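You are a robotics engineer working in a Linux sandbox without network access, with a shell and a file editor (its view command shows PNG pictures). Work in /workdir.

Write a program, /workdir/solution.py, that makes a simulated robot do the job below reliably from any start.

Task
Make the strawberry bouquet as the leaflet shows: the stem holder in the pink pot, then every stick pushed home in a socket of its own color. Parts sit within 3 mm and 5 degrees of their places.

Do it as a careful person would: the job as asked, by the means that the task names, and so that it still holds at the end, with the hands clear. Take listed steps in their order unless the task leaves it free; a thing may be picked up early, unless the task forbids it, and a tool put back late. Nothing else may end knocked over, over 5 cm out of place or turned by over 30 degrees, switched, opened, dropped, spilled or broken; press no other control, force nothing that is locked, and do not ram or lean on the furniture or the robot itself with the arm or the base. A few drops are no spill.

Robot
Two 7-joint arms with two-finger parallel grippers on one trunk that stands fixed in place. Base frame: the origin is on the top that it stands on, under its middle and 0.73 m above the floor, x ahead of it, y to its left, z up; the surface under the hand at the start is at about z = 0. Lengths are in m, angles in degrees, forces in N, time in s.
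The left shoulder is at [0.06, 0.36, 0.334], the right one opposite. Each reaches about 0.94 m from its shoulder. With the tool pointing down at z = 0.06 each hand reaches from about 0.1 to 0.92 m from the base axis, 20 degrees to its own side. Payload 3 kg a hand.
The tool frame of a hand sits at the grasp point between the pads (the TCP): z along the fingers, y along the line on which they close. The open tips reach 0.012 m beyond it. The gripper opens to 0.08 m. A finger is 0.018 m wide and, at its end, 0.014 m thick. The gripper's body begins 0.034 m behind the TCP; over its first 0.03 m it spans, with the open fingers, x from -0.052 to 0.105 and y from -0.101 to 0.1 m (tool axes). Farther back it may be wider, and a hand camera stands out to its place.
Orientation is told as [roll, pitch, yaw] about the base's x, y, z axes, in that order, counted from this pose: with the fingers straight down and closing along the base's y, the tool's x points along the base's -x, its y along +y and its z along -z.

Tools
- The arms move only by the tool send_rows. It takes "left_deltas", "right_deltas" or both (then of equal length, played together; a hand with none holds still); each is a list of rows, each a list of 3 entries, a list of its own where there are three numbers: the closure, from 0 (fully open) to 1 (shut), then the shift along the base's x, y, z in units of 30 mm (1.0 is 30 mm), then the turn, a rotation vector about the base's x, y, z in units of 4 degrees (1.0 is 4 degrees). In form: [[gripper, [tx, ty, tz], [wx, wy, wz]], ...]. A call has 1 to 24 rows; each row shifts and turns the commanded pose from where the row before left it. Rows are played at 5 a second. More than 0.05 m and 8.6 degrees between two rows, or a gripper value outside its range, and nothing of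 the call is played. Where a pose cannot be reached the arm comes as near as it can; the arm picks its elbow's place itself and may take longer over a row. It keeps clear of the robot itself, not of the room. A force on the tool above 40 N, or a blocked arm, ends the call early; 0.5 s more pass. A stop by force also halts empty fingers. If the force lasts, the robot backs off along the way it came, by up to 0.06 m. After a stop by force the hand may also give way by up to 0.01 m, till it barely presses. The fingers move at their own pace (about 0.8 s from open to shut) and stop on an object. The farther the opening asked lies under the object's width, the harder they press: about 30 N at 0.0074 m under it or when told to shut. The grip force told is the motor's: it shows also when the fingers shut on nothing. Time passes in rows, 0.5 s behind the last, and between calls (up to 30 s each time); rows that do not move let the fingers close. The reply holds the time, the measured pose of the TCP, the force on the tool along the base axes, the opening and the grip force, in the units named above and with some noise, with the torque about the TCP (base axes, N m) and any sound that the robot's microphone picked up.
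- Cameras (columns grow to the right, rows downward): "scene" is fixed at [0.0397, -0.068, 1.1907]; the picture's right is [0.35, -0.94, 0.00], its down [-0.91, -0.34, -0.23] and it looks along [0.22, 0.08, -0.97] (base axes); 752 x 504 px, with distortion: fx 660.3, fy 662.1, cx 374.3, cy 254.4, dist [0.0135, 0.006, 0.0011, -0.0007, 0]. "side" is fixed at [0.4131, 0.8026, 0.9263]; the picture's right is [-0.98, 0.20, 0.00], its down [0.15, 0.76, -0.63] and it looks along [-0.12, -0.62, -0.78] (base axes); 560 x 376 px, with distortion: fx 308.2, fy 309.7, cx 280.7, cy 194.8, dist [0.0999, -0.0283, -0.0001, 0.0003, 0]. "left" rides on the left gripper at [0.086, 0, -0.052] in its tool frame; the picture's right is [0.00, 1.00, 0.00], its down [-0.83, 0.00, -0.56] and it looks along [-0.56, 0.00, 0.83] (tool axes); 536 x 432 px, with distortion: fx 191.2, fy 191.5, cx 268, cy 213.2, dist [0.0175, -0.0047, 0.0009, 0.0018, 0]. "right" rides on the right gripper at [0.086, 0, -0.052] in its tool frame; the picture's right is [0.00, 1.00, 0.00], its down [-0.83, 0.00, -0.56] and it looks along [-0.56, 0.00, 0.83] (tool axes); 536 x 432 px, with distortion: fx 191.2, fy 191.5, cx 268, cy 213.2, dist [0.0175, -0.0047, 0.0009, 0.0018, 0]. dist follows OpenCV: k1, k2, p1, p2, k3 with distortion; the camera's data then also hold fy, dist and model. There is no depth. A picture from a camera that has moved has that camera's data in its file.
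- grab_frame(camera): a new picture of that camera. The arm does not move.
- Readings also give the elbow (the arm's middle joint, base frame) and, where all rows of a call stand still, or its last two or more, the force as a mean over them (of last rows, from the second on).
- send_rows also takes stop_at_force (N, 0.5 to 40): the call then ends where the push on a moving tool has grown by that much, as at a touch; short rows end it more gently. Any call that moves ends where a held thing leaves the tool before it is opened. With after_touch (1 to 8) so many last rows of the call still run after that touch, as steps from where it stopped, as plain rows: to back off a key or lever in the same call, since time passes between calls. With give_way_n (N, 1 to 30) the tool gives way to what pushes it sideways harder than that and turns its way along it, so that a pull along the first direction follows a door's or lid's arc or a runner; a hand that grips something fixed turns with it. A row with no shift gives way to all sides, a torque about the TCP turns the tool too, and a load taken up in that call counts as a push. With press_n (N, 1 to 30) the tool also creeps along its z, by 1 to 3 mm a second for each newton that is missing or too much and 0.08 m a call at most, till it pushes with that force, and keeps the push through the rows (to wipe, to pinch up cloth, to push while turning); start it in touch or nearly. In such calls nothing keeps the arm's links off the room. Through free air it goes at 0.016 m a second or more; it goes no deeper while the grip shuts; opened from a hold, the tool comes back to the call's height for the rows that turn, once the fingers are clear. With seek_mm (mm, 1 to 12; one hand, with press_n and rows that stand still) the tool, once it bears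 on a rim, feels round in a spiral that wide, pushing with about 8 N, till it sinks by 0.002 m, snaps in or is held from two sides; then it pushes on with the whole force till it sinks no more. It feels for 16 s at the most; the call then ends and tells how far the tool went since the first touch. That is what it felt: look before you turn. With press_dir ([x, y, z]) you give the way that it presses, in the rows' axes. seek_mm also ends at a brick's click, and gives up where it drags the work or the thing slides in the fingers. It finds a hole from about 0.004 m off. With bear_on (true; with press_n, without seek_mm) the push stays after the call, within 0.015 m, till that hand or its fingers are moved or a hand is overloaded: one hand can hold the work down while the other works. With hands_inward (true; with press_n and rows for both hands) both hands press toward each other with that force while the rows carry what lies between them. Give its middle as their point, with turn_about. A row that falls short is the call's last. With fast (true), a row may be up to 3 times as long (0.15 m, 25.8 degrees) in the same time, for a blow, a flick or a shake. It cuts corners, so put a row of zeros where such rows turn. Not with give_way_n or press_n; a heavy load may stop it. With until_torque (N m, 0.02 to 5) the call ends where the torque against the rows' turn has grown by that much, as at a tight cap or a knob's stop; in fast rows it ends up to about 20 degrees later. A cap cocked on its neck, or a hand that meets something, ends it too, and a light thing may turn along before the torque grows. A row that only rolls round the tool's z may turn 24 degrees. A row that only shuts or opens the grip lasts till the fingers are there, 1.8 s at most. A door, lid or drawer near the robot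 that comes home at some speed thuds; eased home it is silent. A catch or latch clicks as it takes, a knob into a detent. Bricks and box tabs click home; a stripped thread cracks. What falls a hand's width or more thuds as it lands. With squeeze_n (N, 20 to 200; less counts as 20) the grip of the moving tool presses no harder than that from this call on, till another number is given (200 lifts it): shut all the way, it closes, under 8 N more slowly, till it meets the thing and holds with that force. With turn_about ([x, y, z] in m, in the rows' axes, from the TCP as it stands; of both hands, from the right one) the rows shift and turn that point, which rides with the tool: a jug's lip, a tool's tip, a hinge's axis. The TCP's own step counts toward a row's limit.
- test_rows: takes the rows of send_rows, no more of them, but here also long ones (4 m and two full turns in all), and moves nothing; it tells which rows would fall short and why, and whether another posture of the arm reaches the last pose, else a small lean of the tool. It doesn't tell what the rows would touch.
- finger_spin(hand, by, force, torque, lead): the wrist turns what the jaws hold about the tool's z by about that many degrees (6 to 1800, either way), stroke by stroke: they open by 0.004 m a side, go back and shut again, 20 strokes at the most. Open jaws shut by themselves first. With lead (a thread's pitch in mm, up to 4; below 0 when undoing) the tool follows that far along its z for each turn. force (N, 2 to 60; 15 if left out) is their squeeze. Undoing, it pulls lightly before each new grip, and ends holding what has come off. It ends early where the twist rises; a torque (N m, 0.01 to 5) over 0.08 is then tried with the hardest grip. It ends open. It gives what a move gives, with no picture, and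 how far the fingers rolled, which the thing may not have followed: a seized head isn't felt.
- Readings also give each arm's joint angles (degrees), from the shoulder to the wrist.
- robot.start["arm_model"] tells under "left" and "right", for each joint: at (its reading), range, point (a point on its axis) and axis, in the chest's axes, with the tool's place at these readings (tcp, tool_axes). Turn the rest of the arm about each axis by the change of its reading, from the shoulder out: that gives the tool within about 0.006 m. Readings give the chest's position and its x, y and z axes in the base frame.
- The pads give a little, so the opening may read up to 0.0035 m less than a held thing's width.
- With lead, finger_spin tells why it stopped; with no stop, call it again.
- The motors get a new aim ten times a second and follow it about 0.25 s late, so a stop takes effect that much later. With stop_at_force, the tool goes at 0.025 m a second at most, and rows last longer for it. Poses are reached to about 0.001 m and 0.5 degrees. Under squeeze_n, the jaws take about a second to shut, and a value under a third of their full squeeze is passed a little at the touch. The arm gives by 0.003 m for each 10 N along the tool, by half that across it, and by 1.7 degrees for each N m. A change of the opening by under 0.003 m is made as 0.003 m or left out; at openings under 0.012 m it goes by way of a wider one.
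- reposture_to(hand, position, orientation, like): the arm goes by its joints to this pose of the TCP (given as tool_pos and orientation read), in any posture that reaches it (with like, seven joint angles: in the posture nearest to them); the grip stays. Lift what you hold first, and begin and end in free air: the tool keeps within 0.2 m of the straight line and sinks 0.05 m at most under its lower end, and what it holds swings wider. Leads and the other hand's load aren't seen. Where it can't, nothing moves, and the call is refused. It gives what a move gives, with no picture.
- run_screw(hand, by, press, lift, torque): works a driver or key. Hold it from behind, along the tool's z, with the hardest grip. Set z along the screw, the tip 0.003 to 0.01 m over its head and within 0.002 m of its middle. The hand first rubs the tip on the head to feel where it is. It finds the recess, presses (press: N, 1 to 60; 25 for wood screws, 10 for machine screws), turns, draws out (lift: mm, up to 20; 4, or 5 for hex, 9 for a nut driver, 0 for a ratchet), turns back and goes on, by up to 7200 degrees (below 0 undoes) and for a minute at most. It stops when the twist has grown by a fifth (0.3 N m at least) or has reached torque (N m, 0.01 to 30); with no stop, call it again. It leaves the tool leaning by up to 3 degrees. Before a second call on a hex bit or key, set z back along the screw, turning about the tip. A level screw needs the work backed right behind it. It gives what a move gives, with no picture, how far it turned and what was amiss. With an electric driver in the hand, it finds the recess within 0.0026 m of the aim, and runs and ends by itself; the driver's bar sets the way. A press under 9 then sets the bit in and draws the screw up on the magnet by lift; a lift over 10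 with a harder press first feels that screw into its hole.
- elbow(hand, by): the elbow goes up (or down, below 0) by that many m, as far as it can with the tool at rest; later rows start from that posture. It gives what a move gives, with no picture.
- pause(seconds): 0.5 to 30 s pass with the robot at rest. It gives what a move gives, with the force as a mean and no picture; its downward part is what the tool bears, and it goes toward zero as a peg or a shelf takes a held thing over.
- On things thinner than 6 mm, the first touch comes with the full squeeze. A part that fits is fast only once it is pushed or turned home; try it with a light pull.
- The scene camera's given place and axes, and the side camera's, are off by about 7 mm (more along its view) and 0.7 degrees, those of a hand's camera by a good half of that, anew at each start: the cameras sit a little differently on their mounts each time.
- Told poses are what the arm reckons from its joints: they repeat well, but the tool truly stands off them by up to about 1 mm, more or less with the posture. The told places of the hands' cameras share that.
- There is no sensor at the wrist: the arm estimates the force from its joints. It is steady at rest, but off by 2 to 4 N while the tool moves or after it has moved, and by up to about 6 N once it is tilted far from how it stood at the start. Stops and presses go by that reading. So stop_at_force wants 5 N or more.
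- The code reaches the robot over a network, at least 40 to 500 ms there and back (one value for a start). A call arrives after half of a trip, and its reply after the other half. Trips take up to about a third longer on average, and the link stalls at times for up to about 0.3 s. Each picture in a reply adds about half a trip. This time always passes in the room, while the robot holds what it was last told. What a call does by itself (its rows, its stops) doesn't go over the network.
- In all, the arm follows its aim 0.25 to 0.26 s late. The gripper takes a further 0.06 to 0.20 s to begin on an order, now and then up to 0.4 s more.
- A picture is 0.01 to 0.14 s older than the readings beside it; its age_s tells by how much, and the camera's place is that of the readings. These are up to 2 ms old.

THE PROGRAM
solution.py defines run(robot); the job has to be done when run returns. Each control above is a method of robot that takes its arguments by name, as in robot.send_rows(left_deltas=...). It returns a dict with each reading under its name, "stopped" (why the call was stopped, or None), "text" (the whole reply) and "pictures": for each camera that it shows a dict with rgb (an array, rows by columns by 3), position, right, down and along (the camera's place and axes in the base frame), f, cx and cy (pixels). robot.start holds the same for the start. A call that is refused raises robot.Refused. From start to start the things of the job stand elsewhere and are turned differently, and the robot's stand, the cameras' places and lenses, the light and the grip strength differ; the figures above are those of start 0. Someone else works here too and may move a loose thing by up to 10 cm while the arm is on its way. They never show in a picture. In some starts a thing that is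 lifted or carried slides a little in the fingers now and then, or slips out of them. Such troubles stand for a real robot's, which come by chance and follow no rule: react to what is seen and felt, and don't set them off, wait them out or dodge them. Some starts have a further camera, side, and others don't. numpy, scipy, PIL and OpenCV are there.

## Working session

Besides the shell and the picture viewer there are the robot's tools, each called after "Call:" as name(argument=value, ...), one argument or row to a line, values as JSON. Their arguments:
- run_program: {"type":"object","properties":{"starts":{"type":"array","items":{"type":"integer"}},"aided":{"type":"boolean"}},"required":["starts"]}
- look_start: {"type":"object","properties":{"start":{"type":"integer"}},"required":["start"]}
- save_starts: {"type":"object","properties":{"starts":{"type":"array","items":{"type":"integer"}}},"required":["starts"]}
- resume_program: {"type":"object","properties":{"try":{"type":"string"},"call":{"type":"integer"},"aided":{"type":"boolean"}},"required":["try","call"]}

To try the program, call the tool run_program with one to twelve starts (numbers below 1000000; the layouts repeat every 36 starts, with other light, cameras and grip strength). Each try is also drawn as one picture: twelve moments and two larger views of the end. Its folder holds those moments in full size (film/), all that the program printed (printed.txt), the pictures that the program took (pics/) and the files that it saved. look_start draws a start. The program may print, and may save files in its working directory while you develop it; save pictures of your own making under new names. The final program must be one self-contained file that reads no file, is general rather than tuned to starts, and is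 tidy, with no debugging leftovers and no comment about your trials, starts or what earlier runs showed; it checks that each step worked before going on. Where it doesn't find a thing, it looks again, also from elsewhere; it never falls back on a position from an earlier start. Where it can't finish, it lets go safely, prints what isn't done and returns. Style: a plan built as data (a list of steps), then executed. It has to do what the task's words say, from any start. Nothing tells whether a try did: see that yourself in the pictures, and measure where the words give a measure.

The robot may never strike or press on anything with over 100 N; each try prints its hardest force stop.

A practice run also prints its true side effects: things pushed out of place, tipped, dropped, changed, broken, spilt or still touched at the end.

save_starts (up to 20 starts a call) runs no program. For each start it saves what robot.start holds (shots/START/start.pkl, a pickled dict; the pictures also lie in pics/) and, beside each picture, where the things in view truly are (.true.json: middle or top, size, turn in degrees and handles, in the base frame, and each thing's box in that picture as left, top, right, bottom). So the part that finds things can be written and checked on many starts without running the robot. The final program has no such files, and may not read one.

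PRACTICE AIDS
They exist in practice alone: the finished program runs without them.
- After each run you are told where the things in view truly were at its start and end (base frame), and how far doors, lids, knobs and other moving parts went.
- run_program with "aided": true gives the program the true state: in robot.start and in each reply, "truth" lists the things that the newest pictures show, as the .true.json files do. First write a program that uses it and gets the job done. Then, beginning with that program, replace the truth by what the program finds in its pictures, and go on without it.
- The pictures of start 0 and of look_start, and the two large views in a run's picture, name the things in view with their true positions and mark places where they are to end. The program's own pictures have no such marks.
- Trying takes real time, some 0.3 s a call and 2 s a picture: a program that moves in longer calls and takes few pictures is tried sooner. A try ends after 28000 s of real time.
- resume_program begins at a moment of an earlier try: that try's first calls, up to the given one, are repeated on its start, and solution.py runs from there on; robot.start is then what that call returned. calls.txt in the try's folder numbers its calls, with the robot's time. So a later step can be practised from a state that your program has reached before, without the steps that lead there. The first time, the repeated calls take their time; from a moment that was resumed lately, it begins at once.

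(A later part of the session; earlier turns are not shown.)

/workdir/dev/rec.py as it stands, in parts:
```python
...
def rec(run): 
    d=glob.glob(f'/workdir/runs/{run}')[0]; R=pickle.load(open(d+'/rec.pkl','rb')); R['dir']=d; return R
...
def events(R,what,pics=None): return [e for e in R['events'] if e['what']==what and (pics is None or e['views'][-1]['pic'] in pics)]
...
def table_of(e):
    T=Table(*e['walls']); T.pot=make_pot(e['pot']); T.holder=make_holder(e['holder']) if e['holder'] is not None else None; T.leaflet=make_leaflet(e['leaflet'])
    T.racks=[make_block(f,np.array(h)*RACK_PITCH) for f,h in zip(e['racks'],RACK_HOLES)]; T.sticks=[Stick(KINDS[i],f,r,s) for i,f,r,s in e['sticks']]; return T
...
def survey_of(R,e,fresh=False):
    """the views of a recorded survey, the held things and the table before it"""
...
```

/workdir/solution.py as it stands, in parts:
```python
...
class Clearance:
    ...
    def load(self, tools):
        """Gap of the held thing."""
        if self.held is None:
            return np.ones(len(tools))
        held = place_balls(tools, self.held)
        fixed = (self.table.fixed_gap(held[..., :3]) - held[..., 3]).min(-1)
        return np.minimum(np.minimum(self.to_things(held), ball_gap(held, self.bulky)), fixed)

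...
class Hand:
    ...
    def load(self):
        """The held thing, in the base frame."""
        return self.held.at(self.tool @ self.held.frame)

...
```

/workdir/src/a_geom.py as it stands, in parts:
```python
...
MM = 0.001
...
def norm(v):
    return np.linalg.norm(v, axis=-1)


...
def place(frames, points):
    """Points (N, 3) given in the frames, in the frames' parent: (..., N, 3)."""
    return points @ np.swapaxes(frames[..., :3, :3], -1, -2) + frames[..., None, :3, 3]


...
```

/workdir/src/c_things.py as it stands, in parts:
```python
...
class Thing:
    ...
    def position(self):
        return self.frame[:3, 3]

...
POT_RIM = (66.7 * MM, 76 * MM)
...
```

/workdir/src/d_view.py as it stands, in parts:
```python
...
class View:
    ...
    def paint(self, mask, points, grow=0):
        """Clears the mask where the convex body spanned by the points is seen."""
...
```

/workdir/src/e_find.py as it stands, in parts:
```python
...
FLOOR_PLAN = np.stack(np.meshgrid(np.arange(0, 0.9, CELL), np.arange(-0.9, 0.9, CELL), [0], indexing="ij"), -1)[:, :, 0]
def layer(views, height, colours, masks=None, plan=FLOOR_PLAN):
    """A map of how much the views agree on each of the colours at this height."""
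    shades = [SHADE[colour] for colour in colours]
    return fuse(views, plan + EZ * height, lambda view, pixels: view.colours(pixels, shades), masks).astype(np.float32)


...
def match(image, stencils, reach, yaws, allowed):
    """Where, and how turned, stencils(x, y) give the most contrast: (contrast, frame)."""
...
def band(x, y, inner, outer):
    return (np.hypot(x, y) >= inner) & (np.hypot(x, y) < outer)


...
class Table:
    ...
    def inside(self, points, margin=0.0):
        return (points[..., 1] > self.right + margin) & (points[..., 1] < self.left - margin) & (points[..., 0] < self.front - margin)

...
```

View /workdir/v/a.png

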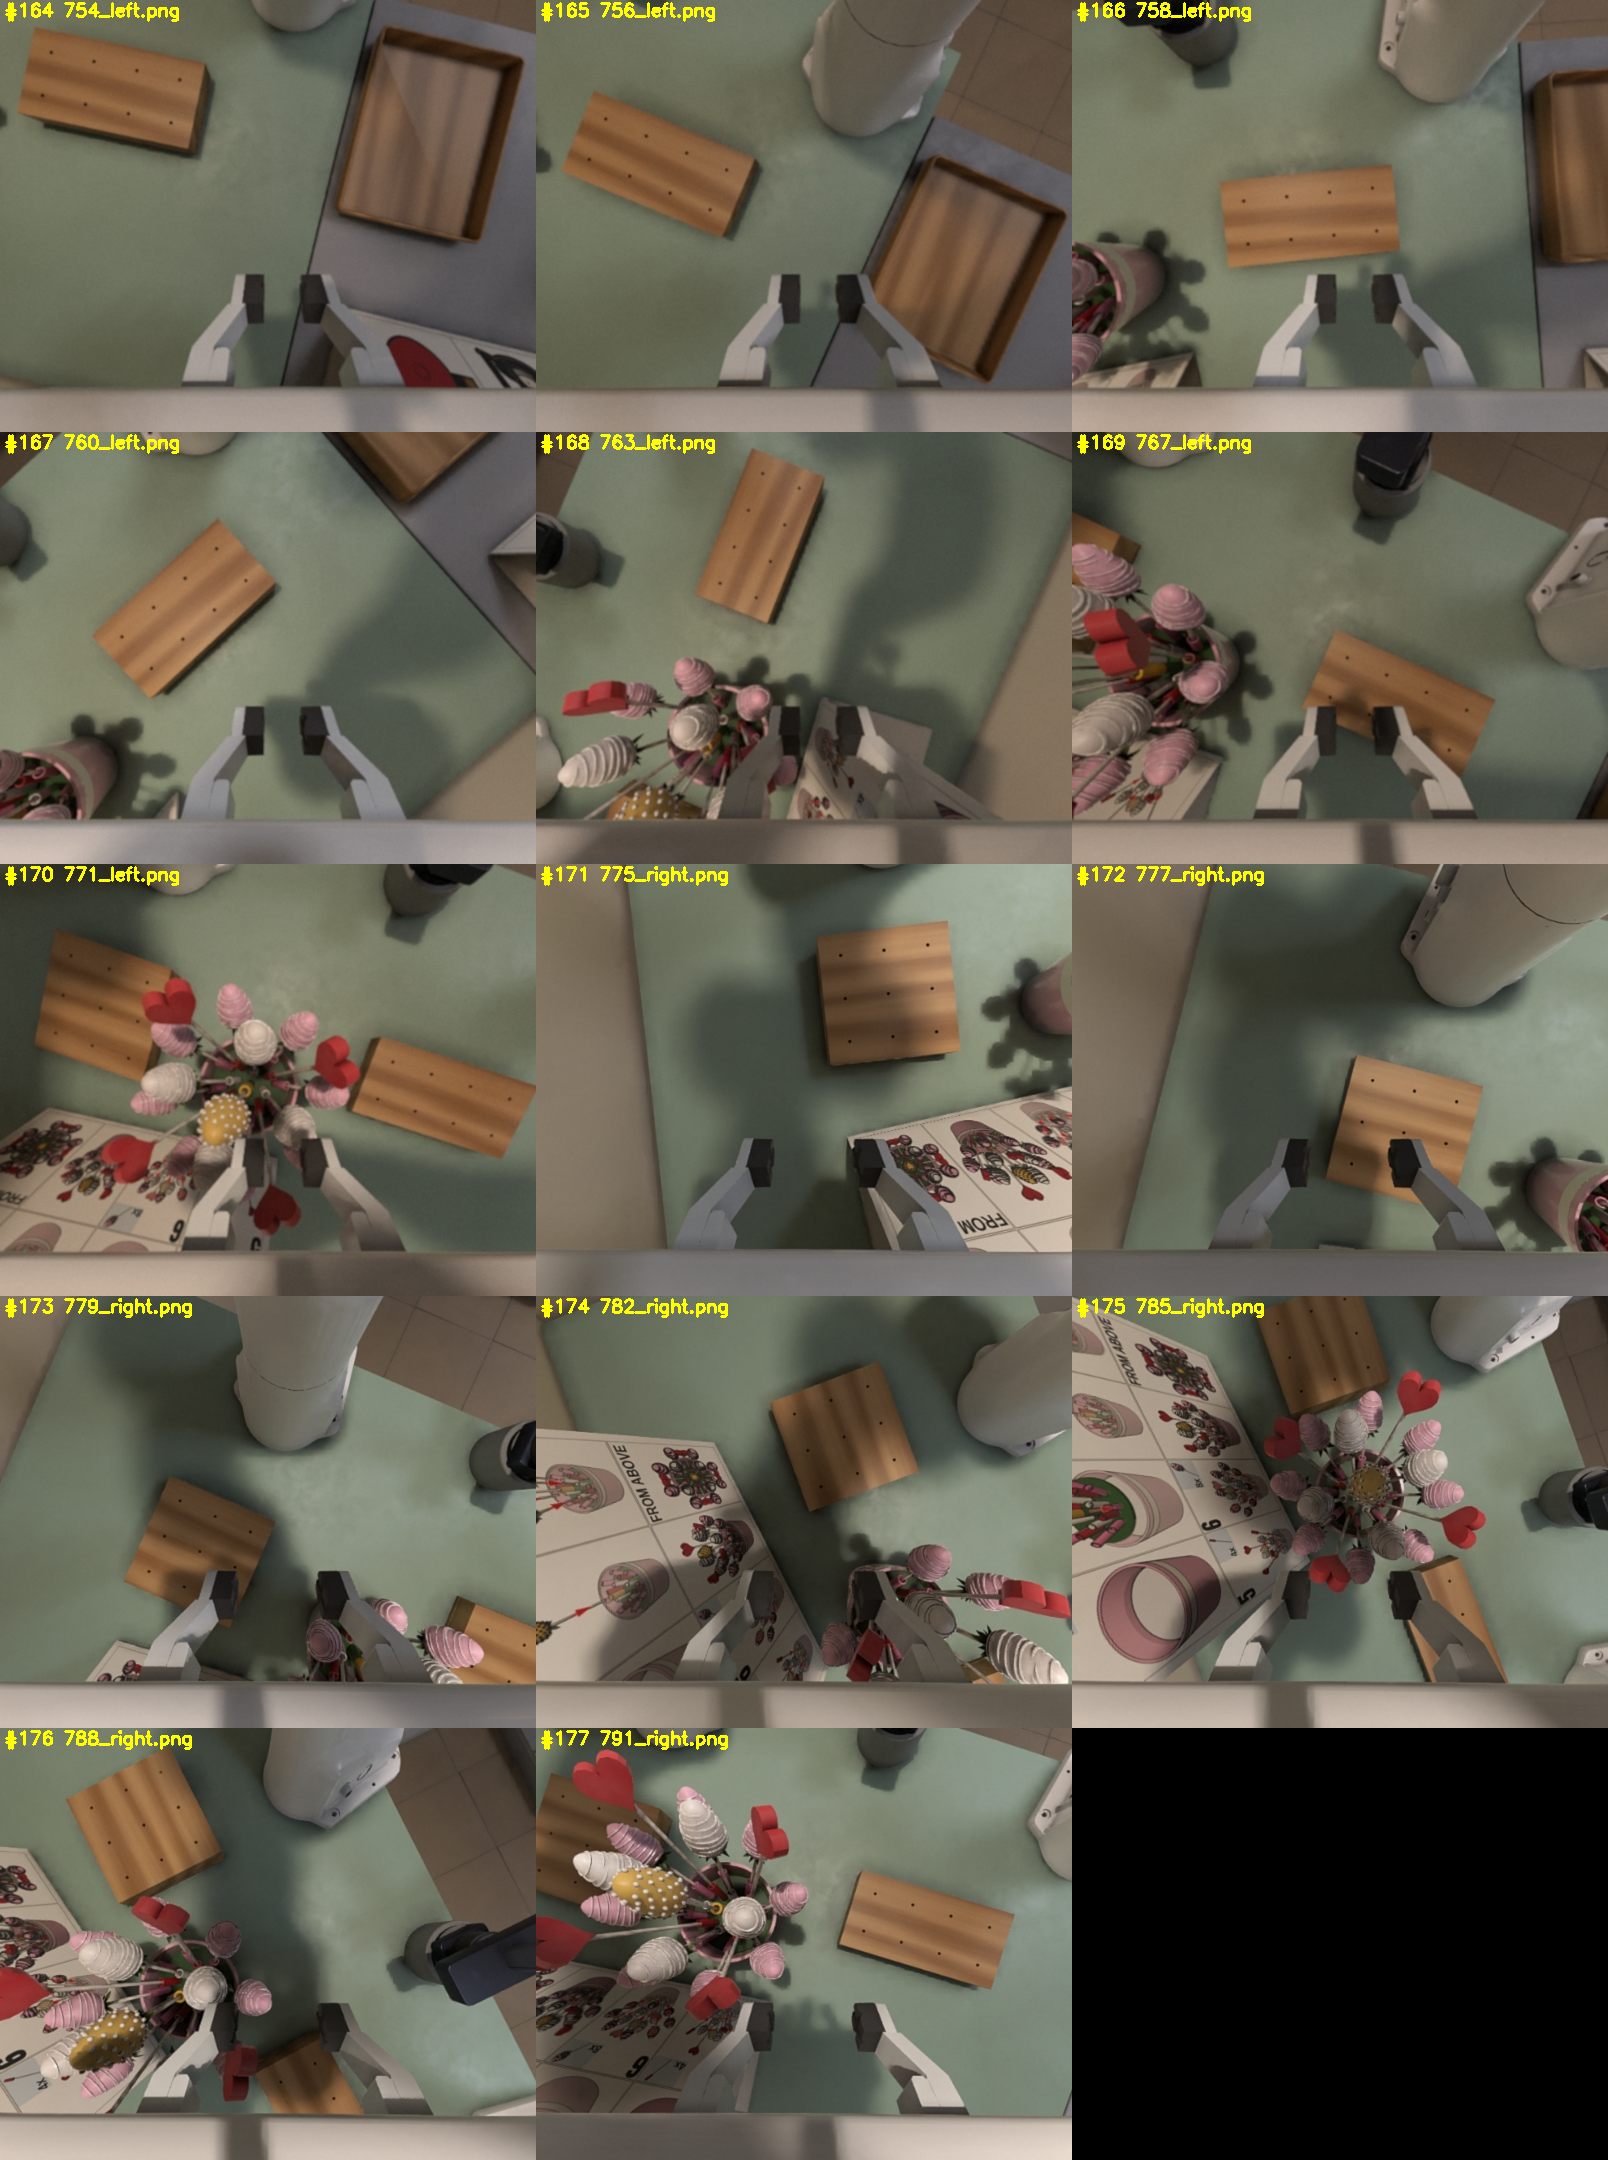

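```bash
cd /workdir && cat dev/env.py | head -30; cat > dev/t1.py <<'E'
exec(open('/workdir/dev/rec.py').read())
R=rec('035_start149')
for e in events(R,'survey'):
    T=table_of(e); print(e['pics'],np.round(T.pot.position,3),np.round(T.holder.position,3),[np.round(r.position[:2],3) for r in T.racks],np.round(T.leaflet.position[:2],3))
E
python3 dev/t1.py; cat src/d_view.py
```

```text
import os,sys,time,pickle,glob; sys.path.insert(0,'/workdir')
from lib0 import truth
from mont import mont
for _f in sorted(glob.glob('/workdir/src/*.py')): exec(compile(open(_f).read(),_f,'exec'))
np.set_printoptions(precision=3,suppress=True,linewidth=170)
_tb=StickSearch.take_best
def _take_best(s,guesses,needed,*a):
    hv=s.head_votes; n=len(s.table.sticks); last={}
    def rec_(g): v=hv(g); last.update(zip(g,v)); return v
    s.head_votes=rec_; _tb(s,guesses,needed,*a); del s.head_votes
    for x in s.table.sticks[n:]: x.score=last[x]*(1 if x.standing else np.sqrt(support(x,nearest_views(s.views,x.position)).prod()))
    s.table.rest=getattr(s.table,'rest',[])+[(needed,max([v for x,v in last.items() if x not in s.table.sticks and x.standing and all(norm(x.position-f.position)>.018 for f in s.table.sticks)],default=0))]
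StickSearch.take_best=_take_best
def survey_views(k):
    st,out=pickle.load(open(f'/workdir/data/{k}.pkl','rb'))
    cams={h:Camera() for h in('left','right','scene','side')}; V=[]
    arms={h:Arm(h,st) for h in HANDS}
    E={h:(camera_frame(st['pictures'][h])-pose(st[h+'_tool_pos'],Rotation.from_euler('xyz',st[h+'_orientation'],degrees=True).as_matrix()@TOOL_DOWN)@CAMERA_MOUNT)[:3,3] for h in HANDS}
    for h,p,r in out:
        v=View(p,cams[h]); v.rgb=cv2.undistort(p['rgb'],v.lens,p['dist']); v.name=h
        if h in HANDS: v.told=shifted(v.told,-E[h])
        if h in HANDS:
            v.hide_gripper(v.told@invert(CAMERA_MOUNT),r[h+'_opening'])
            for a in arms.values():
                b=a.balls(np.array(r[a.name+'_joint angles'])*DEG*a.sense,.08)
                v.paint_balls(v.open,b if a.name!=h else b[:15])
            v.paint_balls(v.open,POLE)
        V.append(v)
    return st,[v for v in V if v.name in HANDS],cams,[v for v in V if v.name not in HANDS]
def draw(v,things,scale=2,reach=2,gain=1.3):
(1, 14) [ 0.322 -0.153 -0.   ] [0.446 0.068 0.   ] [array([0.289, 0.149]), array([ 0.331, -0.391])] [ 0.506 -0.256]
(16, 29) [ 0.362 -0.132 -0.   ] [0.446 0.069 0.   ] [array([0.289, 0.15 ]), array([ 0.331, -0.391])] [ 0.506 -0.255]
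(164, 177) [ 0.716 -0.08   0.   ] [ 0.376 -0.164  0.   ] [array([0.288, 0.149]), array([ 0.332, -0.391])] [ 0.505 -0.255]
(189, 202) [ 0.366 -0.131 -0.   ] [ 0.367 -0.132  0.05 ] [array([0.288, 0.149]), array([ 0.331, -0.39 ])] [ 0.505 -0.255]
(203, 216) [ 0.366 -0.131 -0.   ] [ 0.367 -0.132  0.05 ] [array([0.288, 0.149]), array([ 0.332, -0.39 ])] [ 0.505 -0.255]
# ---------------------------------------------------------------------------- pictures

# Colours as log-chroma (rose, blue) relative to the table's green, and their spreads.
COLOURS = {"table": (0, 0, 0.035, 0.07), "leaf": (-0.30, -0.35, 0.12, 0.14), "white": (0.18, 0.07, 0.04, 0.06),
           "gold": (0.15, -0.50, 0.055, 0.25), "wood": (0.30, -0.22, 0.04, 0.11), "pink": (0.42, 0.16, 0.07, 0.06),
           "rose": (0.74, 0.28, 0.14, 0.08), "red": (1.25, 0.03, 0.30, 0.14)}
SHADE = {name: index for index, name in enumerate(COLOURS)}
PALETTE = np.array(list(COLOURS.values()), np.float32)
ROSES = np.arange(-0.27, 0.05, 0.01)  # where a camera may show the table's green


def colour_shares(tones):
    """From (..., rose, blue, log brightness), the likelihood of each of the colours."""
    grain = (1.5 * np.exp(-tones[..., 2:])) ** 2
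    misfit = sum((tones[..., i:i + 1] - PALETTE[:, i]) ** 2 / (PALETTE[:, i + 2] ** 2 + grain) for i in (0, 1))
    likely = 1 / (1 + misfit / 6) ** 4
    return likely / (likely.sum(-1, keepdims=True) + 0.01)


def sample(image, pixels):
    """The image between its pixels; zero outside."""
    flat = np.clip(pixels.reshape(-1, 2), -9, 9999).astype(np.float32)
    rows = np.resize(flat, (len(flat) // 1024 + 1, 1024, 2)) if len(flat) else np.zeros((1, 1, 2), np.float32)
    values = cv2.remap(image, rows, None, cv2.INTER_LINEAR).reshape((-1,) + image.shape[2:])
    return values[:len(flat)].reshape(pixels.shape[:-1] + image.shape[2:])


def ridge(middle, one_side, other_side, shaded=False):
    """How much a spot looks like a pale thin line between its two neighbours; a shaded line may be the darker."""
    one, two = middle - one_side, middle - other_side
    peak = np.where(one * two > 0, np.sign(one) * np.minimum(np.abs(one), np.abs(two)), 0)
    to_white = PALETTE[SHADE["white"], :2] - (one_side + other_side)[..., :2] / 2
    paler = (peak[..., :2] * to_white).sum(-1) / (norm(to_white) + 0.05)
    return np.maximum(np.maximum(peak[..., 2], (-0.5 if shaded else 0.3) * peak[..., 2]) + 3 * paler, 0)


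class Camera(Thing):
    """Its frame is the correction to its told place; it also remembers how it shows the table's green."""

    def __init__(self):
        super().__init__(pose(), leeway([3, 3, 6], 0.4))
        self.green, self.counts = np.array([-0.13, -0.14], np.float32), np.zeros(len(ROSES) - 1)

    def balance(self, tones):
        """Counts the tones from the table's colour: the greenest of those that this camera has often shown."""
        some = tones[::4, ::4].reshape(-1, 3)
        some = some[some[:, 2] > 3.8, :2]
        self.counts += np.histogram(some[:, 0], ROSES)[0]
        rose = ROSES[1 + np.argmax(ndimage.gaussian_filter1d(self.counts, 1) * np.exp(-ROSES[1:] / 0.05))]
        for _ in range(3):
            near = some[(np.abs(some - [rose, self.green[1]]) < [0.06, 0.16]).all(1)]
            self.green = ((near.sum(0) + 300 * self.green) / (len(near) + 300)).astype(np.float32)
        tones[..., :2] -= self.green


def camera_frame(picture):
    axes = np.array([picture[key] for key in ("right", "down", "along")]).T
    return pose(picture["position"], Rotation.from_matrix(axes).as_matrix())


class View:
    """A picture, freed of distortion, and where it was taken from."""

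    def __init__(self, picture, camera):
        self.camera, self.wobble = camera, Thing(pose(), leeway(0.6, 0.08))
        self.told = camera_frame(picture)
        self.bodies = np.zeros((0, 4))  # balls of the robot and of its load at that moment
        self.shaded = False  # whether shafts may lie in a shadow that misses the ground behind them
        self.focus = np.array([picture["f"], picture.get("fy", picture["f"])])
        self.centre = np.array([picture["cx"], picture["cy"]])
        self.lens = np.array([[self.focus[0], 0, self.centre[0]], [0, self.focus[1], self.centre[1]], [0, 0, 1]])
        rgb = np.asarray(picture["rgb"], np.float32)
        maps = cv2.initUndistortRectifyMap(self.lens, np.array(picture.get("dist", np.zeros(5)), float), None,
                                           self.lens, rgb.shape[1::-1], cv2.CV_32FC1)
        rgb = cv2.GaussianBlur(cv2.remap(rgb, *maps, cv2.INTER_CUBIC), (0, 0), 0.7)
        red, green, blue = np.moveaxis(np.log(np.maximum(rgb, 0) + 4), -1, 0)
        self.tones = np.dstack([red - green + (blue - green) / 3, blue - green, (red + green + blue) / 3])
        camera.balance(self.tones)
        self.open = cv2.erode(cv2.remap(np.ones(rgb.shape[:2], np.float32), *maps, cv2.INTER_NEAREST),
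                              np.ones((5, 5)), borderValue=0)

    @property
    def frame(self):
        return self.told @ self.camera.frame @ self.wobble.frame

    @cached_property
    def shares(self):
        return np.round(255 * colour_shares(self.tones)).astype(np.uint8)

    def colours(self, pixels, shades=slice(None)):
        """The likelihood of the colours at these pixels."""
        return sample(self.shares[..., shades], pixels).reshape(pixels.shape[:-1] + (-1,)) / np.float32(255)

    @cached_property
    def ridges(self):
        def moved(step):
            return cv2.warpAffine(self.tones, np.column_stack([np.eye(2), step]), self.open.shape[::-1])
        steps = [width * heading(angle)[:2] for width in (3, 6) for angle in np.arange(4) * np.pi / 4]
        strength = np.max([ridge(self.tones, moved(step), moved(-step)) for step in steps], 0)
        return cv2.GaussianBlur(cv2.dilate(np.minimum(strength / 0.25, 1).astype(np.float32), np.ones((2, 2))), (0, 0), 1)

    def lines(self, pixels):
        """How much a shaft shows at these pixels."""
        return sample(self.ridges, pixels)

    def project(self, points):
        """Pixels and depths of points; those behind the camera land far outside the picture."""
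        frame = self.frame
        local = (points - frame[:3, 3]) @ frame[:3, :3]
        depth = np.maximum(local[..., 2], 1e-4)
        return local[..., :2] / depth[..., None] * self.focus + self.centre, depth

    def paint(self, mask, points, grow=0):
        """Clears the mask where the convex body spanned by the points is seen."""
        pixels, depth = self.project(points)
        if (depth > 0.01).sum() > 2:
            hull = cv2.convexHull(np.round(pixels[depth > 0.01]).astype(np.int32))
            cv2.fillConvexPoly(mask, hull, 0)
            if grow:
                cv2.polylines(mask, [hull], True, 0, 2 * grow)

    def paint_balls(self, mask, some, grow=0.0):
        octagon = rings([(1, 0)], 8)
        for ball in some[self.project(some[:, :3])[1] > some[:, 3] + 0.01]:
            self.paint(mask, ball[:3] + octagon @ axes_from(ball[:3] - self.frame[:3, 3]).T * (ball[3] + grow) * 1.08)

    def hide_gripper(self, tool, opening):
        for points in both_fingers(FINGER_CORNERS, opening).reshape(-1, 8, 3):
            self.paint(self.open, place(tool, points), 4)
        self.open[int(self.project(place(tool, np.array([[21, 0, -34]]) * MM))[0][0, 1]) - 8:] = 0

    def relative_to(self, frame):
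        """The same picture, with its place told in another frame."""
        twin = copy.copy(self)
        twin.told = invert(frame) @ self.told
        return twin

    def clear_for(self, thing, others):
        """The same picture, less the parts where other balls come before the thing."""
        twin, own = copy.copy(self), thing.balls()
        (pixels, depth), (own_pixels, own_depth) = self.project(others[:, :3]), self.project(own[:, :3])
        apart = (norm(pixels[:, None] - own_pixels) / self.focus[0] - (others[:, 3] / depth)[:, None] - own[:, 3] / own_depth)
        before = ((apart < 0.04) & (depth[:, None] < own_depth)).any(1)
        twin.open = self.open.copy()
        twin.paint_balls(twin.open, others[before], 0.5 * MM)
        return twin


def fuse(views, points, look, masks=None, doubt=0.3):
    """The mean of look(view, pixels) over the views that show the points; near views count more."""
    total, count = 0, doubt
    for view, mask in zip(views, masks or [view.open for view in views]):
        pixels, _ = view.project(points)
        weight = sample(mask, pixels) / (1 + (norm(points - view.frame[:3, 3]) / 0.45) ** 4)
        values = look(view, pixels)
        weight = weight.reshape(weight.shape + (1,) * (values.ndim - weight.ndim))
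        total, count = total + weight * values, count + weight
    return total / count


# ---------------------------------------------------------------------------- fitting things to pictures

def outline(view, thing, solid, spacing=4.0):
    """Points on the solid's outline, in the thing's frame, and the outward normals in the picture."""
    pixels, depth = view.project(place(thing.frame, solid.points))
    if depth.min() < 0.02 or (pixels.min(0) > view.open.shape[::-1]).any() or (pixels.max(0) < 0).any():
        return np.zeros((0, 3)), np.zeros((0, 2))
    hull = cv2.convexHull(pixels.astype(np.float32), returnPoints=False)[:, 0]
    after = np.roll(hull, -1)
    sides = pixels[after] - pixels[hull]
    ends = np.cumsum(norm(sides))
    count = int(np.clip(ends[-1] / spacing, 8, 80))
    along = (np.arange(count) + 0.5) * ends[-1] / count
    side = np.searchsorted(ends, along)
    share = (1 - (ends[side] - along) / norm(sides)[side])[:, None]
    share = share / depth[after[side], None] / (share / depth[after[side], None] + (1 - share) / depth[hull[side], None])
    points = solid.points[hull[side]] * (1 - share) + solid.points[after[side]] * share
    return points, unit(sides[side])[:, ::-1] * [1, -1]


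def best_offsets(strength, steps, reach):
    """Where each row of responses peaks, and how much it is to be trusted."""
    peak = np.argmax(strength * np.exp(-0.5 * (steps / reach) ** 2), 1)
    near = np.abs(steps - steps[peak, None]) < 2.1
    top = (strength * near).max(1, keepdims=True)
    weights = np.maximum(strength - 0.4 * top, 0) * near + 1e-9
    return (weights * steps).sum(1) / weights.sum(1), top[:, 0] ** 2 / (top[:, 0] ** 2 + 0.1 ** 2)


def find_edges(view, pixels, normals, shades, reach):
    """Looks along the normals for the place where the colour ends."""
    steps = np.arange(-int(1.5 * reach) - 4, int(1.5 * reach) + 5.0)
    spots = pixels[:, None] + normals[:, None] * steps[:, None]
    tones = sample(view.tones, spots)
    inside = np.take_along_axis(colour_shares(tones), shades[:, None, None], 2)[..., 0]
    change = norm((tones[:, 4:-2] - tones[:, 2:-4]) * [2.5, 1.5, 0.7])
    ends = np.maximum(inside[:, :-6] + inside[:, 1:-5] - inside[:, 5:-1] - inside[:, 6:], 0) / 2
    shown = sample(view.open, spots)
    return best_offsets(change * ends * shown[:, :-6] * shown[:, 6:], steps[3:-3], reach)


def shaft_strength(view, spots, sideways):
    tones = sample(view.tones, np.array([spots, spots + sideways, spots - sideways]))
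    return ridge(*tones, view.shaded) * sample(view.open, spots)


@dataclass
class Sightings:
    """Points of a thing, and how far off along their normals a picture shows them."""
    points: np.ndarray
    normals: np.ndarray
    offsets: np.ndarray
    trust: np.ndarray
    weight: float = 1.0
    swell: float = 1e-3  # how far all the offsets may be off together


def sight_outlines(view, thing, reach):
    outlines = [outline(view, thing, solid) for solid in thing.solids]
    points, normals = (np.vstack(part) for part in zip(*outlines))
    shades = np.repeat([SHADE[solid.colour] for solid in thing.solids], [len(part) for part, _ in outlines])
    pixels, _ = view.project(place(thing.frame, points))
    per_mm = MM * view.focus[0] / norm(thing.position - view.frame[:3, 3])
    return Sightings(points, normals, *find_edges(view, pixels, normals, shades, reach),
                     min(1, per_mm ** -2), 0.2 + 0.3 * per_mm)


def sight_shaft(view, stick, reach):
    """Sightings of the shaft's middle line and, where it ends before green, of its tip."""
    points, eye = np.outer(-span(*stick.shaft, 4 * MM), EZ), (invert(stick.frame) @ view.frame)[:3, 3]
    pixels, depth = view.project(place(stick.frame, points))
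    length = norm(pixels[-1] - pixels[0])
    if depth.min() < 0.02 or length < 10:
        return []
    along = (pixels[-1] - pixels[0]) / length
    normal = along[::-1] * [1, -1]
    sideways = (1.2 * SHAFT_RADIUS * view.focus[0] / depth + 2)[:, None, None] * normal
    steps = np.arange(-int(1.5 * reach) - 1, int(1.5 * reach) + 1.1, 0.5)
    offsets, trust = best_offsets(shaft_strength(view, pixels[:, None] + normal * steps[:, None], sideways), steps, reach)
    bare = np.nonzero((eye[2] < 0) | (norm(across(eye, unit(points[:-1] - eye))) > 18 * MM))[0]  # not behind the head
    found = [Sightings(points[bare], np.tile(normal, (len(bare), 1)), offsets[bare], trust[bare],
                       min(3, 1.5 * length / len(points)))]
    if not stick.standing:
        steps = np.arange(-int(3 * reach) - 5, int(3 * reach) + 6.0)
        spots = pixels[-1] + along * steps[:, None] + normal * np.median(offsets[-5:-1])
        line = shaft_strength(view, spots, sideways[-1])
        drop = np.maximum(line[2:-4] - line[4:-2], 0) * np.maximum(1 - 2 * line[6:] / (line[:-6] + 1e-6), 0)
        around = np.array([spots[6:], spots[3:-3] + sideways[-1], spots[3:-3] - sideways[-1]])
        drop *= (colour_shares(sample(view.tones, around))[..., :2].sum(-1) * sample(view.open, around)).min(0)
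        found.append(Sightings(points[-1:], along[None], *best_offsets(1.5 * drop[None], steps[3:-3], 2 * reach), 5))
    return found


def sight(view, thing, reach):
    return [sight_outlines(view, thing, reach)] + (sight_shaft(view, thing, reach) if thing.shaft else [])


def support(thing, views, unseen=0.0):
    """The shares of its outline, and of its shaft, that the pictures bear out; unseen where they show too little."""
    found, expected = np.full(2, 4.0 * unseen), np.full(2, 4.0)
    for view in views:
        for part, seen in enumerate(sight(view, thing, 2)[:2]):
            shown = sample(view.open, view.project(place(thing.frame, seen.points))[0]).sum()
            hidden = 0.5 * unseen * (len(seen.points) - shown)
            expected[part] += shown + hidden
            found[part] += seen.trust @ np.exp(-(seen.offsets / (1.2 + seen.swell, 0.8)[part]) ** 2) + unseen * hidden
    return found / expected


def coloured(stick, view):
    """The share of its head that shows in its colour; a half where the picture shows too little."""
    pixels, _ = view.project(place(stick.frame, stick.core))
    shown, tones = sample(view.open, pixels), sample(view.tones, pixels)
    if stick.kind.colour != "white":  # glare has no colour
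        shown = shown * (tones[:, 2] < 5.4)
    if not stick.kind.flat:  # seen from its shaft's side, a berry hides behind its leaves
        shown = shown * np.clip(1.6 + 2.4 * unit(view.frame[:3, 3] - stick.position) @ stick.axis, 0, 1) ** 3
    return (colour_shares(tones)[:, SHADE[stick.kind.colour]] @ shown + 1) / (shown.sum() + 2)


def evidence(thing, view, unseen=0.5):
    """From 0 to 1, how well the picture bears out the thing's pose; what it does not show counts as unseen."""
    outline_share, shaft_share = support(thing, [view], unseen)
    if not thing.kind:
        return outline_share
    return (2 * outline_share + shaft_share) / 3 * min(1, 2 * coloured(thing, view)) * min(1, shaft_share / 0.2) ** 2


def shows_tip(view, stick):
    return any(tip.trust[0] > 0.4 and abs(tip.offsets[0]) < 1 for tip in sight_shaft(view, stick, 2)[1:])


def nearest_views(views, point, count=9):
    return sorted(views, key=lambda view: norm(view.frame[:3, 3] - point))[:count]


def slopes_of(view, thing, seen):
    """How the sighted points move along their normals with a twist of the thing and of the camera."""
    in_camera = invert(view.frame) @ thing.frame
    local = place(in_camera, seen.points)
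    pull = seen.normals * view.focus / local[:, 2:]
    pull = np.column_stack([pull, -(pull * local[:, :2]).sum(1) / local[:, 2]])
    own, lens = pull @ (in_camera @ thing.hinge)[:3, :3], -np.hstack([pull, np.cross(local, pull)])
    levers = place(invert(thing.hinge), seen.points)
    return {thing: np.hstack([own, np.cross(levers, own)]), view.camera: lens, view.wobble: lens}


def fit(things, views, reaches=(5, 3, 2, 1.5), loose=None, freedom=1.0):
    """Moves the loose ones among things, cameras and wobbles until the outlines match the pictures."""
    loose = list(things) if loose is None else loose
    first = [item.frame for item in loose]
    block = {item: np.arange(6) + 6 * i for i, item in enumerate(loose)}
    stiffness = np.concatenate([item.leeway * freedom for item in loose]) ** -2.0
    twists = np.zeros(len(stiffness))
    for reach in reaches:
        terms = []
        for view, thing in itertools.product(views, things):
            for seen in sight(view, thing, reach):
                if seen.trust.sum() > 0.1:
                    slopes = {item: slope for item, slope in slopes_of(view, thing, seen).items() if item in block}
                    terms.append((np.concatenate([block[item] for item in slopes]), np.hstack(list(slopes.values())),
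                                  seen.offsets, seen.trust * seen.weight, seen.swell))
        step = np.zeros(len(twists))
        for scale in (reach, reach / 2, reach / 3):
            matrix, vector = np.diag(stiffness), -stiffness * twists
            for columns, slope, offsets, trust, swell in terms:
                weight = trust / (1 + ((offsets - slope @ step[columns]) / max(scale, 0.6)) ** 2)
                weighted = (slope - weight @ slope / (weight.sum() + swell ** -2)).T * weight
                matrix[np.ix_(columns, columns)] += weighted @ slope
                vector[columns] += weighted @ offsets
            step = np.linalg.solve(matrix, vector)
        twists += step
        for item, frame in zip(loose, first):
            item.frame = twisted(frame @ item.hinge, twists[block[item]]) @ invert(item.hinge)
```

```bash
cd /workdir && cat src/c_things.py | sed -n 1,186p
```

```text
# ---------------------------------------------------------------------------- the things

@dataclass(eq=False)
class Solid:
    """A convex part of one colour, given by points that span it."""
    points: np.ndarray
    colour: str


@dataclass(eq=False)
class Thing:
    """Something with a pose.  leeway says how far a fit may shift it and turn it about its hinge."""
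    frame: np.ndarray
    leeway: np.ndarray
    solids: tuple = ()
    filling: np.ndarray = None
    kind = shaft = None
    hinge = pose()

    @property
    def position(self):
        return self.frame[:3, 3]

    @property
    def axis(self):
        return self.frame[:3, 2]

    def balls(self):
        return place_balls(self.frame, self.filling)

    def at(self, frame):
        twin = copy.copy(self)
        twin.frame = frame
        return twin

    def loosened(self, leeway):
        """A twin with this leeway along and about the base's axes."""
        twin = copy.copy(self)
        twin.hinge, twin.leeway = pose(axes=self.frame[:3, :3].T), leeway
        return twin


def leeway(shift_mm, turn_deg):
    return np.concatenate([np.broadcast_to(shift_mm, 3) * MM, np.broadcast_to(turn_deg, 3) * DEG])


def rings(profile, count=24):
    """Points of a body of revolution, from its (radius, height) pairs."""
    around = heading(np.arange(count) * 2 * np.pi / count)
    return np.vstack([around * radius + EZ * height for radius, height in profile])


def ring_of_balls(radius, height, size):
    return balls(rings([(radius, height)], max(1, int(2 * np.pi * radius / (0.8 * size)))), size)


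SLIDING = leeway([8, 8, 0.01], [0.01, 0.01, 6])
SHAFT_RADIUS = 2 * MM
SOCKET_DEPTH, SOCKET_PLAY = 27 * MM, 3 * DEG
HOLDER_SEAT = 50 * MM
HOLDER_RADIUS, HOLDER_TOP = 54 * MM, 8 * MM
POT_RIM = (66.7 * MM, 76 * MM)
RACK_HEIGHT = 30 * MM
RACK_HOLES = ((2, 4), (3, 3))
RACK_PITCH, RACK_FLOOR = 60 * MM, 6 * MM
LEAFLET_WIDTH, LEAFLET_FOOT, LEAFLET_TOP = 0.422, np.array([0, 0, 0.0046]), np.array([0.1417, 0, 0.25])

BERRY = rings(np.array([(3.6, 27.7), (8.7, 23.5), (13.2, 15.6), (16.3, 7.3), (17.5, 0.5), (16.6, -7.4), (14.8, -10),
                        (7, -13.7)]) * MM)
BERRY_FILLING = np.array([[0, 0, 2, 17], [0, 0, 11, 14.3], [0, 0, 20, 9], [0, 0, -13, 10], [8, 0, -3, 9], [-8, 0, -3, 9],
                          [0, 8, -3, 9], [0, -8, -3, 9]]) * MM
HEART = np.array([[side * x, y, z] for x, z in [(0, -16), (15.4, -0.3), (17.6, 5.5), (16.4, 10.3), (12.2, 13.7)]
                  for side in (-1, 1) for y in (-5.7, 5.7)]) * MM
HEART_FILLING = balls(np.array([[x, 0, z] for x, z in [(-11.5, 7), (-6, 7.5), (0, 5), (6, 7.5), (11.5, 7), (-10, 2),
                                                       (10, 2), (-5, -3), (5, -3), (0, -9)]]) * MM, 7 * MM)


@dataclass(eq=False)
class Kind:
    """A kind of stick, with the ring of sockets that takes it."""
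    name: str
    count: int
    length: float  # from the middle of the head to the tip
    colour: str
    socket_colour: str
    ring: float  # radius on which the sockets' mouths lie
    height: float
    lean: float
    first_azimuth: float
    tube: float  # outer radius of a socket
    flat: bool = False

    @property
    def thickness(self):
        return 12 * MM if self.flat else 34 * MM

    def mouths(self):
        """Frames of the sockets' mouths on the holder: z points out of the socket, y away from the middle."""
        azimuths = self.first_azimuth + np.arange(self.count) * 2 * np.pi / self.count
        return pose(heading(azimuths) * self.ring + EZ * self.height,
                    spin(2, azimuths - np.pi / 2) @ spin(0, -self.lean))


# In the order of the leaflet.
KINDS = (Kind("gold strawberry", 1, 114.2 * MM, "gold", "gold", 0, 55 * MM, 0, 0, 8.3 * MM),
         Kind("white strawberry", 4, 114 * MM, "white", "white", 25.8 * MM, 32.5 * MM, 16.7 * DEG, 45 * DEG, 6.1 * MM),
         Kind("chocolate heart", 4, 142 * MM, "red", "red", 36.4 * MM, 31.2 * MM, 22 * DEG, 0, 5 * MM, flat=True),
         Kind("pink strawberry", 8, 85.7 * MM, "pink", "rose", 50.5 * MM, 30.1 * MM, 32.3 * DEG, 22.5 * DEG, 5.5 * MM))
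SOCKETS = [(kind, mouth) for kind in KINDS for mouth in kind.mouths()]


class Stick(Thing):
    """Its frame sits in the head, with z from the tip to the head and y square to a heart's faces."""

    def __init__(self, kind, frame, racked=False, socket=None):
        self.kind, self.racked, self.socket = kind, racked, socket
        self.head = HEART_FILLING if kind.flat else BERRY_FILLING
        self.stem = balls(np.outer(span(-18 * MM, -kind.length, 5 * MM), EZ), SHAFT_RADIUS + 0.5 * MM)
        roll = 20 if kind.flat else 0.01
        super().__init__(frame, leeway(0.7, [2, 2, roll]) if self.standing else leeway(6, [8, 8, roll]),
                         (Solid(HEART if kind.flat else BERRY, kind.colour),), np.vstack([self.head, self.stem]))
        self.core = 0.7 * self.solids[0].points[np.linspace(0, len(self.solids[0].points) - 1, 20).astype(int)]
        self.shaft = ((20 if kind.flat else 25) * MM, kind.length - (SOCKET_DEPTH if self.standing else 0))
        if self.standing:
            self.hinge = pose(-EZ * kind.length)

    @property
    def standing(self):
        return self.racked or self.socket is not None

    @property
    def tip(self):
        return self.position - self.axis * self.kind.length


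def make_holder(frame):
    solids = [Solid(rings([(HOLDER_RADIUS, 0), (HOLDER_RADIUS, HOLDER_TOP)], 48), "leaf")]
    filling = [ring_of_balls(radius * MM, 3.5 * MM, 6 * MM) for radius in (50, 38, 24, 10)]
    for kind, mouth in SOCKETS:
        length = (kind.height - HOLDER_TOP) / np.cos(kind.lean)
        solids.append(Solid(place(mouth, rings([(kind.tube, 0), (kind.tube, -length)], 16)), kind.socket_colour))
        filling.append(place_balls(mouth, balls(np.outer(span(-3 * MM, -length, 6 * MM), EZ), kind.tube + 0.3 * MM)))
    return Thing(frame, SLIDING, tuple(solids), np.vstack(filling))


def home_in(holder, socket, sag=0.0):
    """The frame of a stick that is pushed home in the socket, and leans outward by so much more than the socket."""
    kind, mouth = SOCKETS[socket]
    return holder.frame @ mouth @ pose(-EZ * SOCKET_DEPTH, spin(0, -sag * (kind.lean > 0))) @ pose(EZ * kind.length)


def make_pot(frame):
    radius, height = POT_RIM
    filling = [ring_of_balls(radius - 4 * MM, height - 4 * MM, 5 * MM)]
    filling += [ring_of_balls(radius * wide - 12 * MM, height * high, 12 * MM)
                for wide, high in ((0.96, 0.7), (0.91, 0.45), (0.86, 0.18))]
    return Thing(frame, SLIDING, (Solid(rings([POT_RIM], 60), "pink"),), np.vstack(filling))


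def make_block(frame, size):
    """A wooden rack or tray."""
    x, y = np.array(size) / 2
    edge, bulk = 4 * MM, 12 * MM
    outline = np.vstack([grid(span(edge - x, x - edge, edge * 1.5), [edge - y, y - edge], [RACK_HEIGHT - edge]),
                         grid([edge - x, x - edge], span(edge - y, y - edge, edge * 1.5), [RACK_HEIGHT - edge])])
    inside = grid(span(bulk - x, x - bulk, bulk * 1.2), span(bulk - y, y - bulk, bulk * 1.2), [RACK_HEIGHT - bulk])
    return Thing(frame, SLIDING, (Solid(grid([-x, x], [-y, y], [0, RACK_HEIGHT]), "wood"),),
                 np.vstack([balls(outline, edge + MM), balls(inside, bulk + MM)]))


def make_leaflet(frame):
    """Its frame sits in the middle of its foot, with x toward its back."""
    y, rise = LEAFLET_WIDTH / 2, LEAFLET_TOP - LEAFLET_FOOT
    behind = unit(np.cross(EY, rise))

    def sheet(shares, widths, size):
        share, width = grid(shares, widths).T
        return balls(LEAFLET_FOOT + np.outer(share, rise) + np.outer(width, EY) + behind * size * 0.8, size)

    filling = [sheet(span(0.06, 0.94, 0.07), span(0.02 - y, y - 0.02, 0.02), 0.02),
               sheet([0, 1], span(-y, y, 0.01), 0.007), sheet(span(0, 1, 0.035), [-y, y], 0.007),
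               balls(grid([LEAFLET_TOP[0]], span(0.03 - y, y - 0.03, 0.04), span(0.03, 0.18, 0.04)), 0.03)]
    corners = np.array([end + side * y * EY for end in (LEAFLET_FOOT, LEAFLET_TOP) for side in (-1, 1)])
    return Thing(frame, SLIDING, (Solid(corners, "white"),), np.vstack(filling))
```

```bash
cd /workdir && cat > dev/t_pot.py <<'E'
exec(open('/workdir/dev/rec.py').read())
for run in sys.argv[1:]:
    if not os.path.exists(f'/workdir/runs/{run}/rec.pkl'): continue
    R=rec(run); S=events(R,'survey')
    for e in S[-1:]+S[-2:-1]*(len(S)>2):
        try: V,held=survey_of(R,e)
        except Exception as x: print(run,'ERR',x); continue
        T=table_of(e); true=table_of(S[-1]).pot.position
        radius,height=POT_RIM
        st=lambda x,y:(band(x,y,radius-10*MM,radius),band(x,y,radius+4*MM,radius+14*MM))
        near=norm(FLOOR_PLAN-true)<.012; far=(norm(FLOOR_PLAN-true)>.012)&T.inside(FLOOR_PLAN)
        masks=[v.open.copy() for v in V]
        for v,m in zip(V,masks):
            for t in [T.leaflet]+T.next_door:
                for s in t.solids: v.paint(m,place(t.frame,s.points),1)
        out=[]
        for mk in (None,masks):
            L=layer(V,height,['pink'],mk)[...,0]
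            a=match(L,st,.09,[0],near); b=match(L,st,.09,[0],far); out.append('%.2f %.2f (%3.0f)'%(a[0],b[0],1e3*norm(b[1][:3,3]-true)))
        print(run,e['pics'],sum(x.socket is not None for x in T.sticks),' | '.join(out),flush=True)
E
cat dev/par.sh; timeout 550 bash dev/par.sh dev/t_pot.py $(ls runs | grep '^03[145]')
```

```text
# par.sh script ks... : runs script over the ks on two cores
export OMP_NUM_THREADS=1; cd /workdir; S=$1; shift; printf '%s\n' "$@" | xargs -P2 -I{} python3 $S {} 2>&1
031_start108 (138, 151) 17 0.20 0.15 (474) | 0.20 0.07 ( 66)
031_start110 (452, 465) 15 0.25 0.16 (464) | 0.25 0.08 ( 89)
031_start110 (438, 451) 15 0.26 0.18 (459) | 0.26 0.09 (100)
031_start113 (215, 228) 17 0.21 0.20 (329) | 0.21 0.08 ( 99)
031_start113 (181, 194) 15 0.24 0.19 (359) | 0.24 0.10 ( 99)
031_start68 (141, 154) 17 0.19 0.10 (424) | 0.19 0.08 ( 78)
031_start68 (68, 81) 8 0.35 0.13 (409) | 0.35 0.12 (358)
031_start69 (132, 145) 17 0.24 0.19 (506) | 0.24 0.09 ( 13)
031_start70 (150, 163) 17 0.23 0.10 (301) | 0.23 0.09 ( 87)
031_start71 (120, 133) 17 0.21 0.17 (467) | 0.21 0.08 ( 92)
031_start97 (143, 156) 17 0.25 0.17 (434) | 0.25 0.09 ( 13)
034_start145 (131, 144) 17 0.23 0.08 ( 12) | 0.23 0.08 ( 12)
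031_start97 (20, 33) 0 0.50 0.12 (211) | 0.50 0.12 (211)
034_start145 (111, 124) 16 0.23 0.15 (497) | 0.23 0.10 ( 12)
034_start146 (160, 173) 17 0.17 0.16 (430) | 0.17 0.09 ( 82)
034_start147 (130, 143) 17 0.26 0.18 (431) | 0.26 0.11 ( 96)
034_start146 (43, 56) 2 0.45 0.10 (180) | 0.45 0.10 (180)
034_start147 (109, 122) 16 0.30 0.15 (438) | 0.30 0.11 ( 91)
034_start150 (228, 241) 17 0.25 0.11 (412) | 0.25 0.08 (100)
034_start149 (146, 159) 16 0.22 0.22 (365) | 0.22 0.12 ( 50)
034_start150 (163, 176) 8 0.37 0.19 (487) | 0.37 0.12 (238)
034_start149 (115, 128) 14 0.28 0.24 (349) | 0.28 0.09 ( 12)
034_start152 (173, 186) 17 0.19 0.13 (430) | 0.19 0.08 (110)
034_start153 (325, 338) 16 0.24 0.10 (346) | 0.24 0.10 ( 76)
034_start152 (139, 152) 14 0.29 0.14 (452) | 0.29 0.09 ( 12)
034_start153 (311, 324) 16 0.26 0.11 (469) | 0.26 0.07 ( 56)
034_start167 (159, 172) 17 0.25 0.16 (394) | 0.25 0.07 (114)
034_start154 (366, 379) 15 0.29 0.15 (480) | 0.29 0.10 ( 12)
034_start167 (44, 57) 2 0.48 0.12 (301) | 0.48 0.12 (301)
034_start154 (310, 323) 9 0.39 0.12 (299) | 0.39 0.11 (297)
034_start169 (147, 160) 17 0.22 0.14 (392) | 0.22 0.08 ( 72)
034_start172 (230, 243) 17 0.24 0.19 (477) | 0.24 0.08 ( 82)
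034_start169 (47, 60) 2 0.46 0.13 (119) | 0.46 0.13 (119)
034_start172 (196, 209) 14 0.29 0.16 (477) | 0.29 0.07 ( 53)
035_start148 (246, 259) 17 0.20 0.13 (417) | 0.20 0.10 (110)
035_start149 (203, 216) 17 0.23 0.14 (310) | 0.23 0.09 ( 71)
035_start148 (158, 171) 8 0.34 0.12 (313) | 0.34 0.12 (313)
035_start149 (189, 202) 16 0.19 0.13 (307) | 0.19 0.10 ( 46)
035_start150 (172, 185) 17 0.26 0.19 (483) | 0.26 0.08 ( 96)
035_start153 (161, 174) 17 0.22 0.12 (295) | 0.22 0.08 (110)
035_start150 (146, 159) 16 0.22 0.17 (485) | 0.22 0.12 ( 98)
035_start153 (89, 102) 8 0.35 0.16 (213) | 0.35 0.16 (213)
035_start154 (210, 223) 17 0.22 0.11 (426) | 0.22 0.08 (107)
035_start172 (309, 322) 17 0.26 0.14 (472) | 0.26 0.08 ( 78)
035_start154 (103, 116) 8 0.40 0.13 (464) | 0.40 0.12 (296)
035_start172 (284, 297) 16 0.25 0.17 (474) | 0.25 0.10 ( 77)
```

```bash
cd /workdir && rm -rf backup/src_ctx12 && cp -r src backup/src_ctx12 && cat > dev/replay.py <<'E'
import sys,pickle,glob,cv2,resource,os,traceback,time
d='/workdir/runs/'+sys.argv[1]; R=pickle.load(open(d+'/rec.pkl','rb'))
F=[f for f in sorted(glob.glob(d+'/pics/*.png'),key=lambda f:int(f.split('/')[-1].split('_')[0])) if not f.split('/')[-1].startswith('000')]
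src=open(d+'/solution.py').read().split('# ======== development hook')[0]
import types; M=types.ModuleType('sol'); sys.modules['sol']=M; exec(compile(src,'sol','exec'),M.__dict__)
class End(BaseException): pass
class Robot:
    class Refused(Exception): pass
    start=R['start']; n=0; p=0; peak=0
    def __getattr__(s,name):
        def f(**kw):
            m=resource.getrusage(0).ru_maxrss//1024
            if m>s.peak+30: s.peak=m; print('call',s.n,'mem',m,[x.name for x in traceback.extract_stack()[3:-2]],flush=True)
            if s.n>=len(R['calls']): raise End
            c,k,rep=R['calls'][s.n]
            if c!=name or (c=='reposture_to' and max(abs(a-b) for a,b in zip(k['position'],kw['position']))>1e-3):
                if name=='reposture_to': raise s.Refused('it found no way there; nothing moved')
                print('diverged at',s.n,c,name); raise End
            s.n+=1
            if c=='grab_frame':
                rep=dict(rep); cam,p=next(iter(rep['pictures'].items())); rep['pictures']={cam:dict(p,rgb=cv2.imread(F[s.p])[...,::-1].copy())}; s.p+=1
            return rep
        return f
r=Robot()
try: M.run(r)
except End: pass
print('end at',r.n,'of',len(R['calls']),'mem',resource.getrusage(0).ru_maxrss//1024)
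E
timeout 500 bash dev/par.sh dev/replay.py 035_start149 035_start153 | cut -c1-200 | tail -30
```

```text
call 0 mem 180 ['park', 'travel', 'swing']
call 0 mem 183 ['park', 'travel', 'swing']
call 31 mem 214 ['look_from', 'go_to_any', 'travel', 'swing']
call 30 mem 215 ['look_from', 'go_to_any', 'travel', 'swing']
call 40 mem 1056 ['carry_out', 'draw_pot', '__enter__', 'reaching', 'grip', 'send']
call 37 mem 1072 ['carry_out', 'draw_pot', '__enter__', 'reaching', 'grip', 'send']
Setback: a thing is not where it was seen.
Another way is needed: the stick has slid in the fingers.
Another way is needed: the stick has slid in the fingers.
end at 700 of 700 mem 1072
Another way is needed: the stick has slid in the fingers.
Another way is needed: the left hand was held up (refused: it found no way there; nothing moved).
Another way is needed: the right hand was held up (refused: it found no way there; nothing moved).
Another way is needed: the right hand was held up (refused: it found no way there; nothing moved).
Another way is needed: the stick finds no bottom.
Another way is needed: the stick has slid in the fingers.
Another way is needed: the stick has slid in the fingers.
Another way is needed: the right hand was held up (refused: it found no way there; nothing moved).
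Another way is needed: the stick has slid in the fingers.
Another way is needed: the stick has slid in the fingers.
Another way is needed: the stick has slid in the fingers.
Another way is needed: the stick has slid in the fingers.
Another way is needed: the stick has slid in the fingers.
Another way is needed: the stick has slid in the fingers.
call 725 mem 1829 ['carry_out', 'seat_holder', 'fetch', 'clear_away', 'pick', '__enter__', 'reaching', '__enter__', 'taking', 'go_to_start', 'travel', 'swing']
Setback: the left hand was held up (stopped (left hand): the force on the tool passed its limit at 43 N (the readings are from after the stop); the commanded pose is now the measured one).
Setback: the right hand was held up (stopped (right hand): the force on the tool passed its limit at 54 N (the readings are from after the stop); the commanded pose is now the measured one).
Setback: the next thing is not in sight.
end at 833 of 833 mem 1829
```

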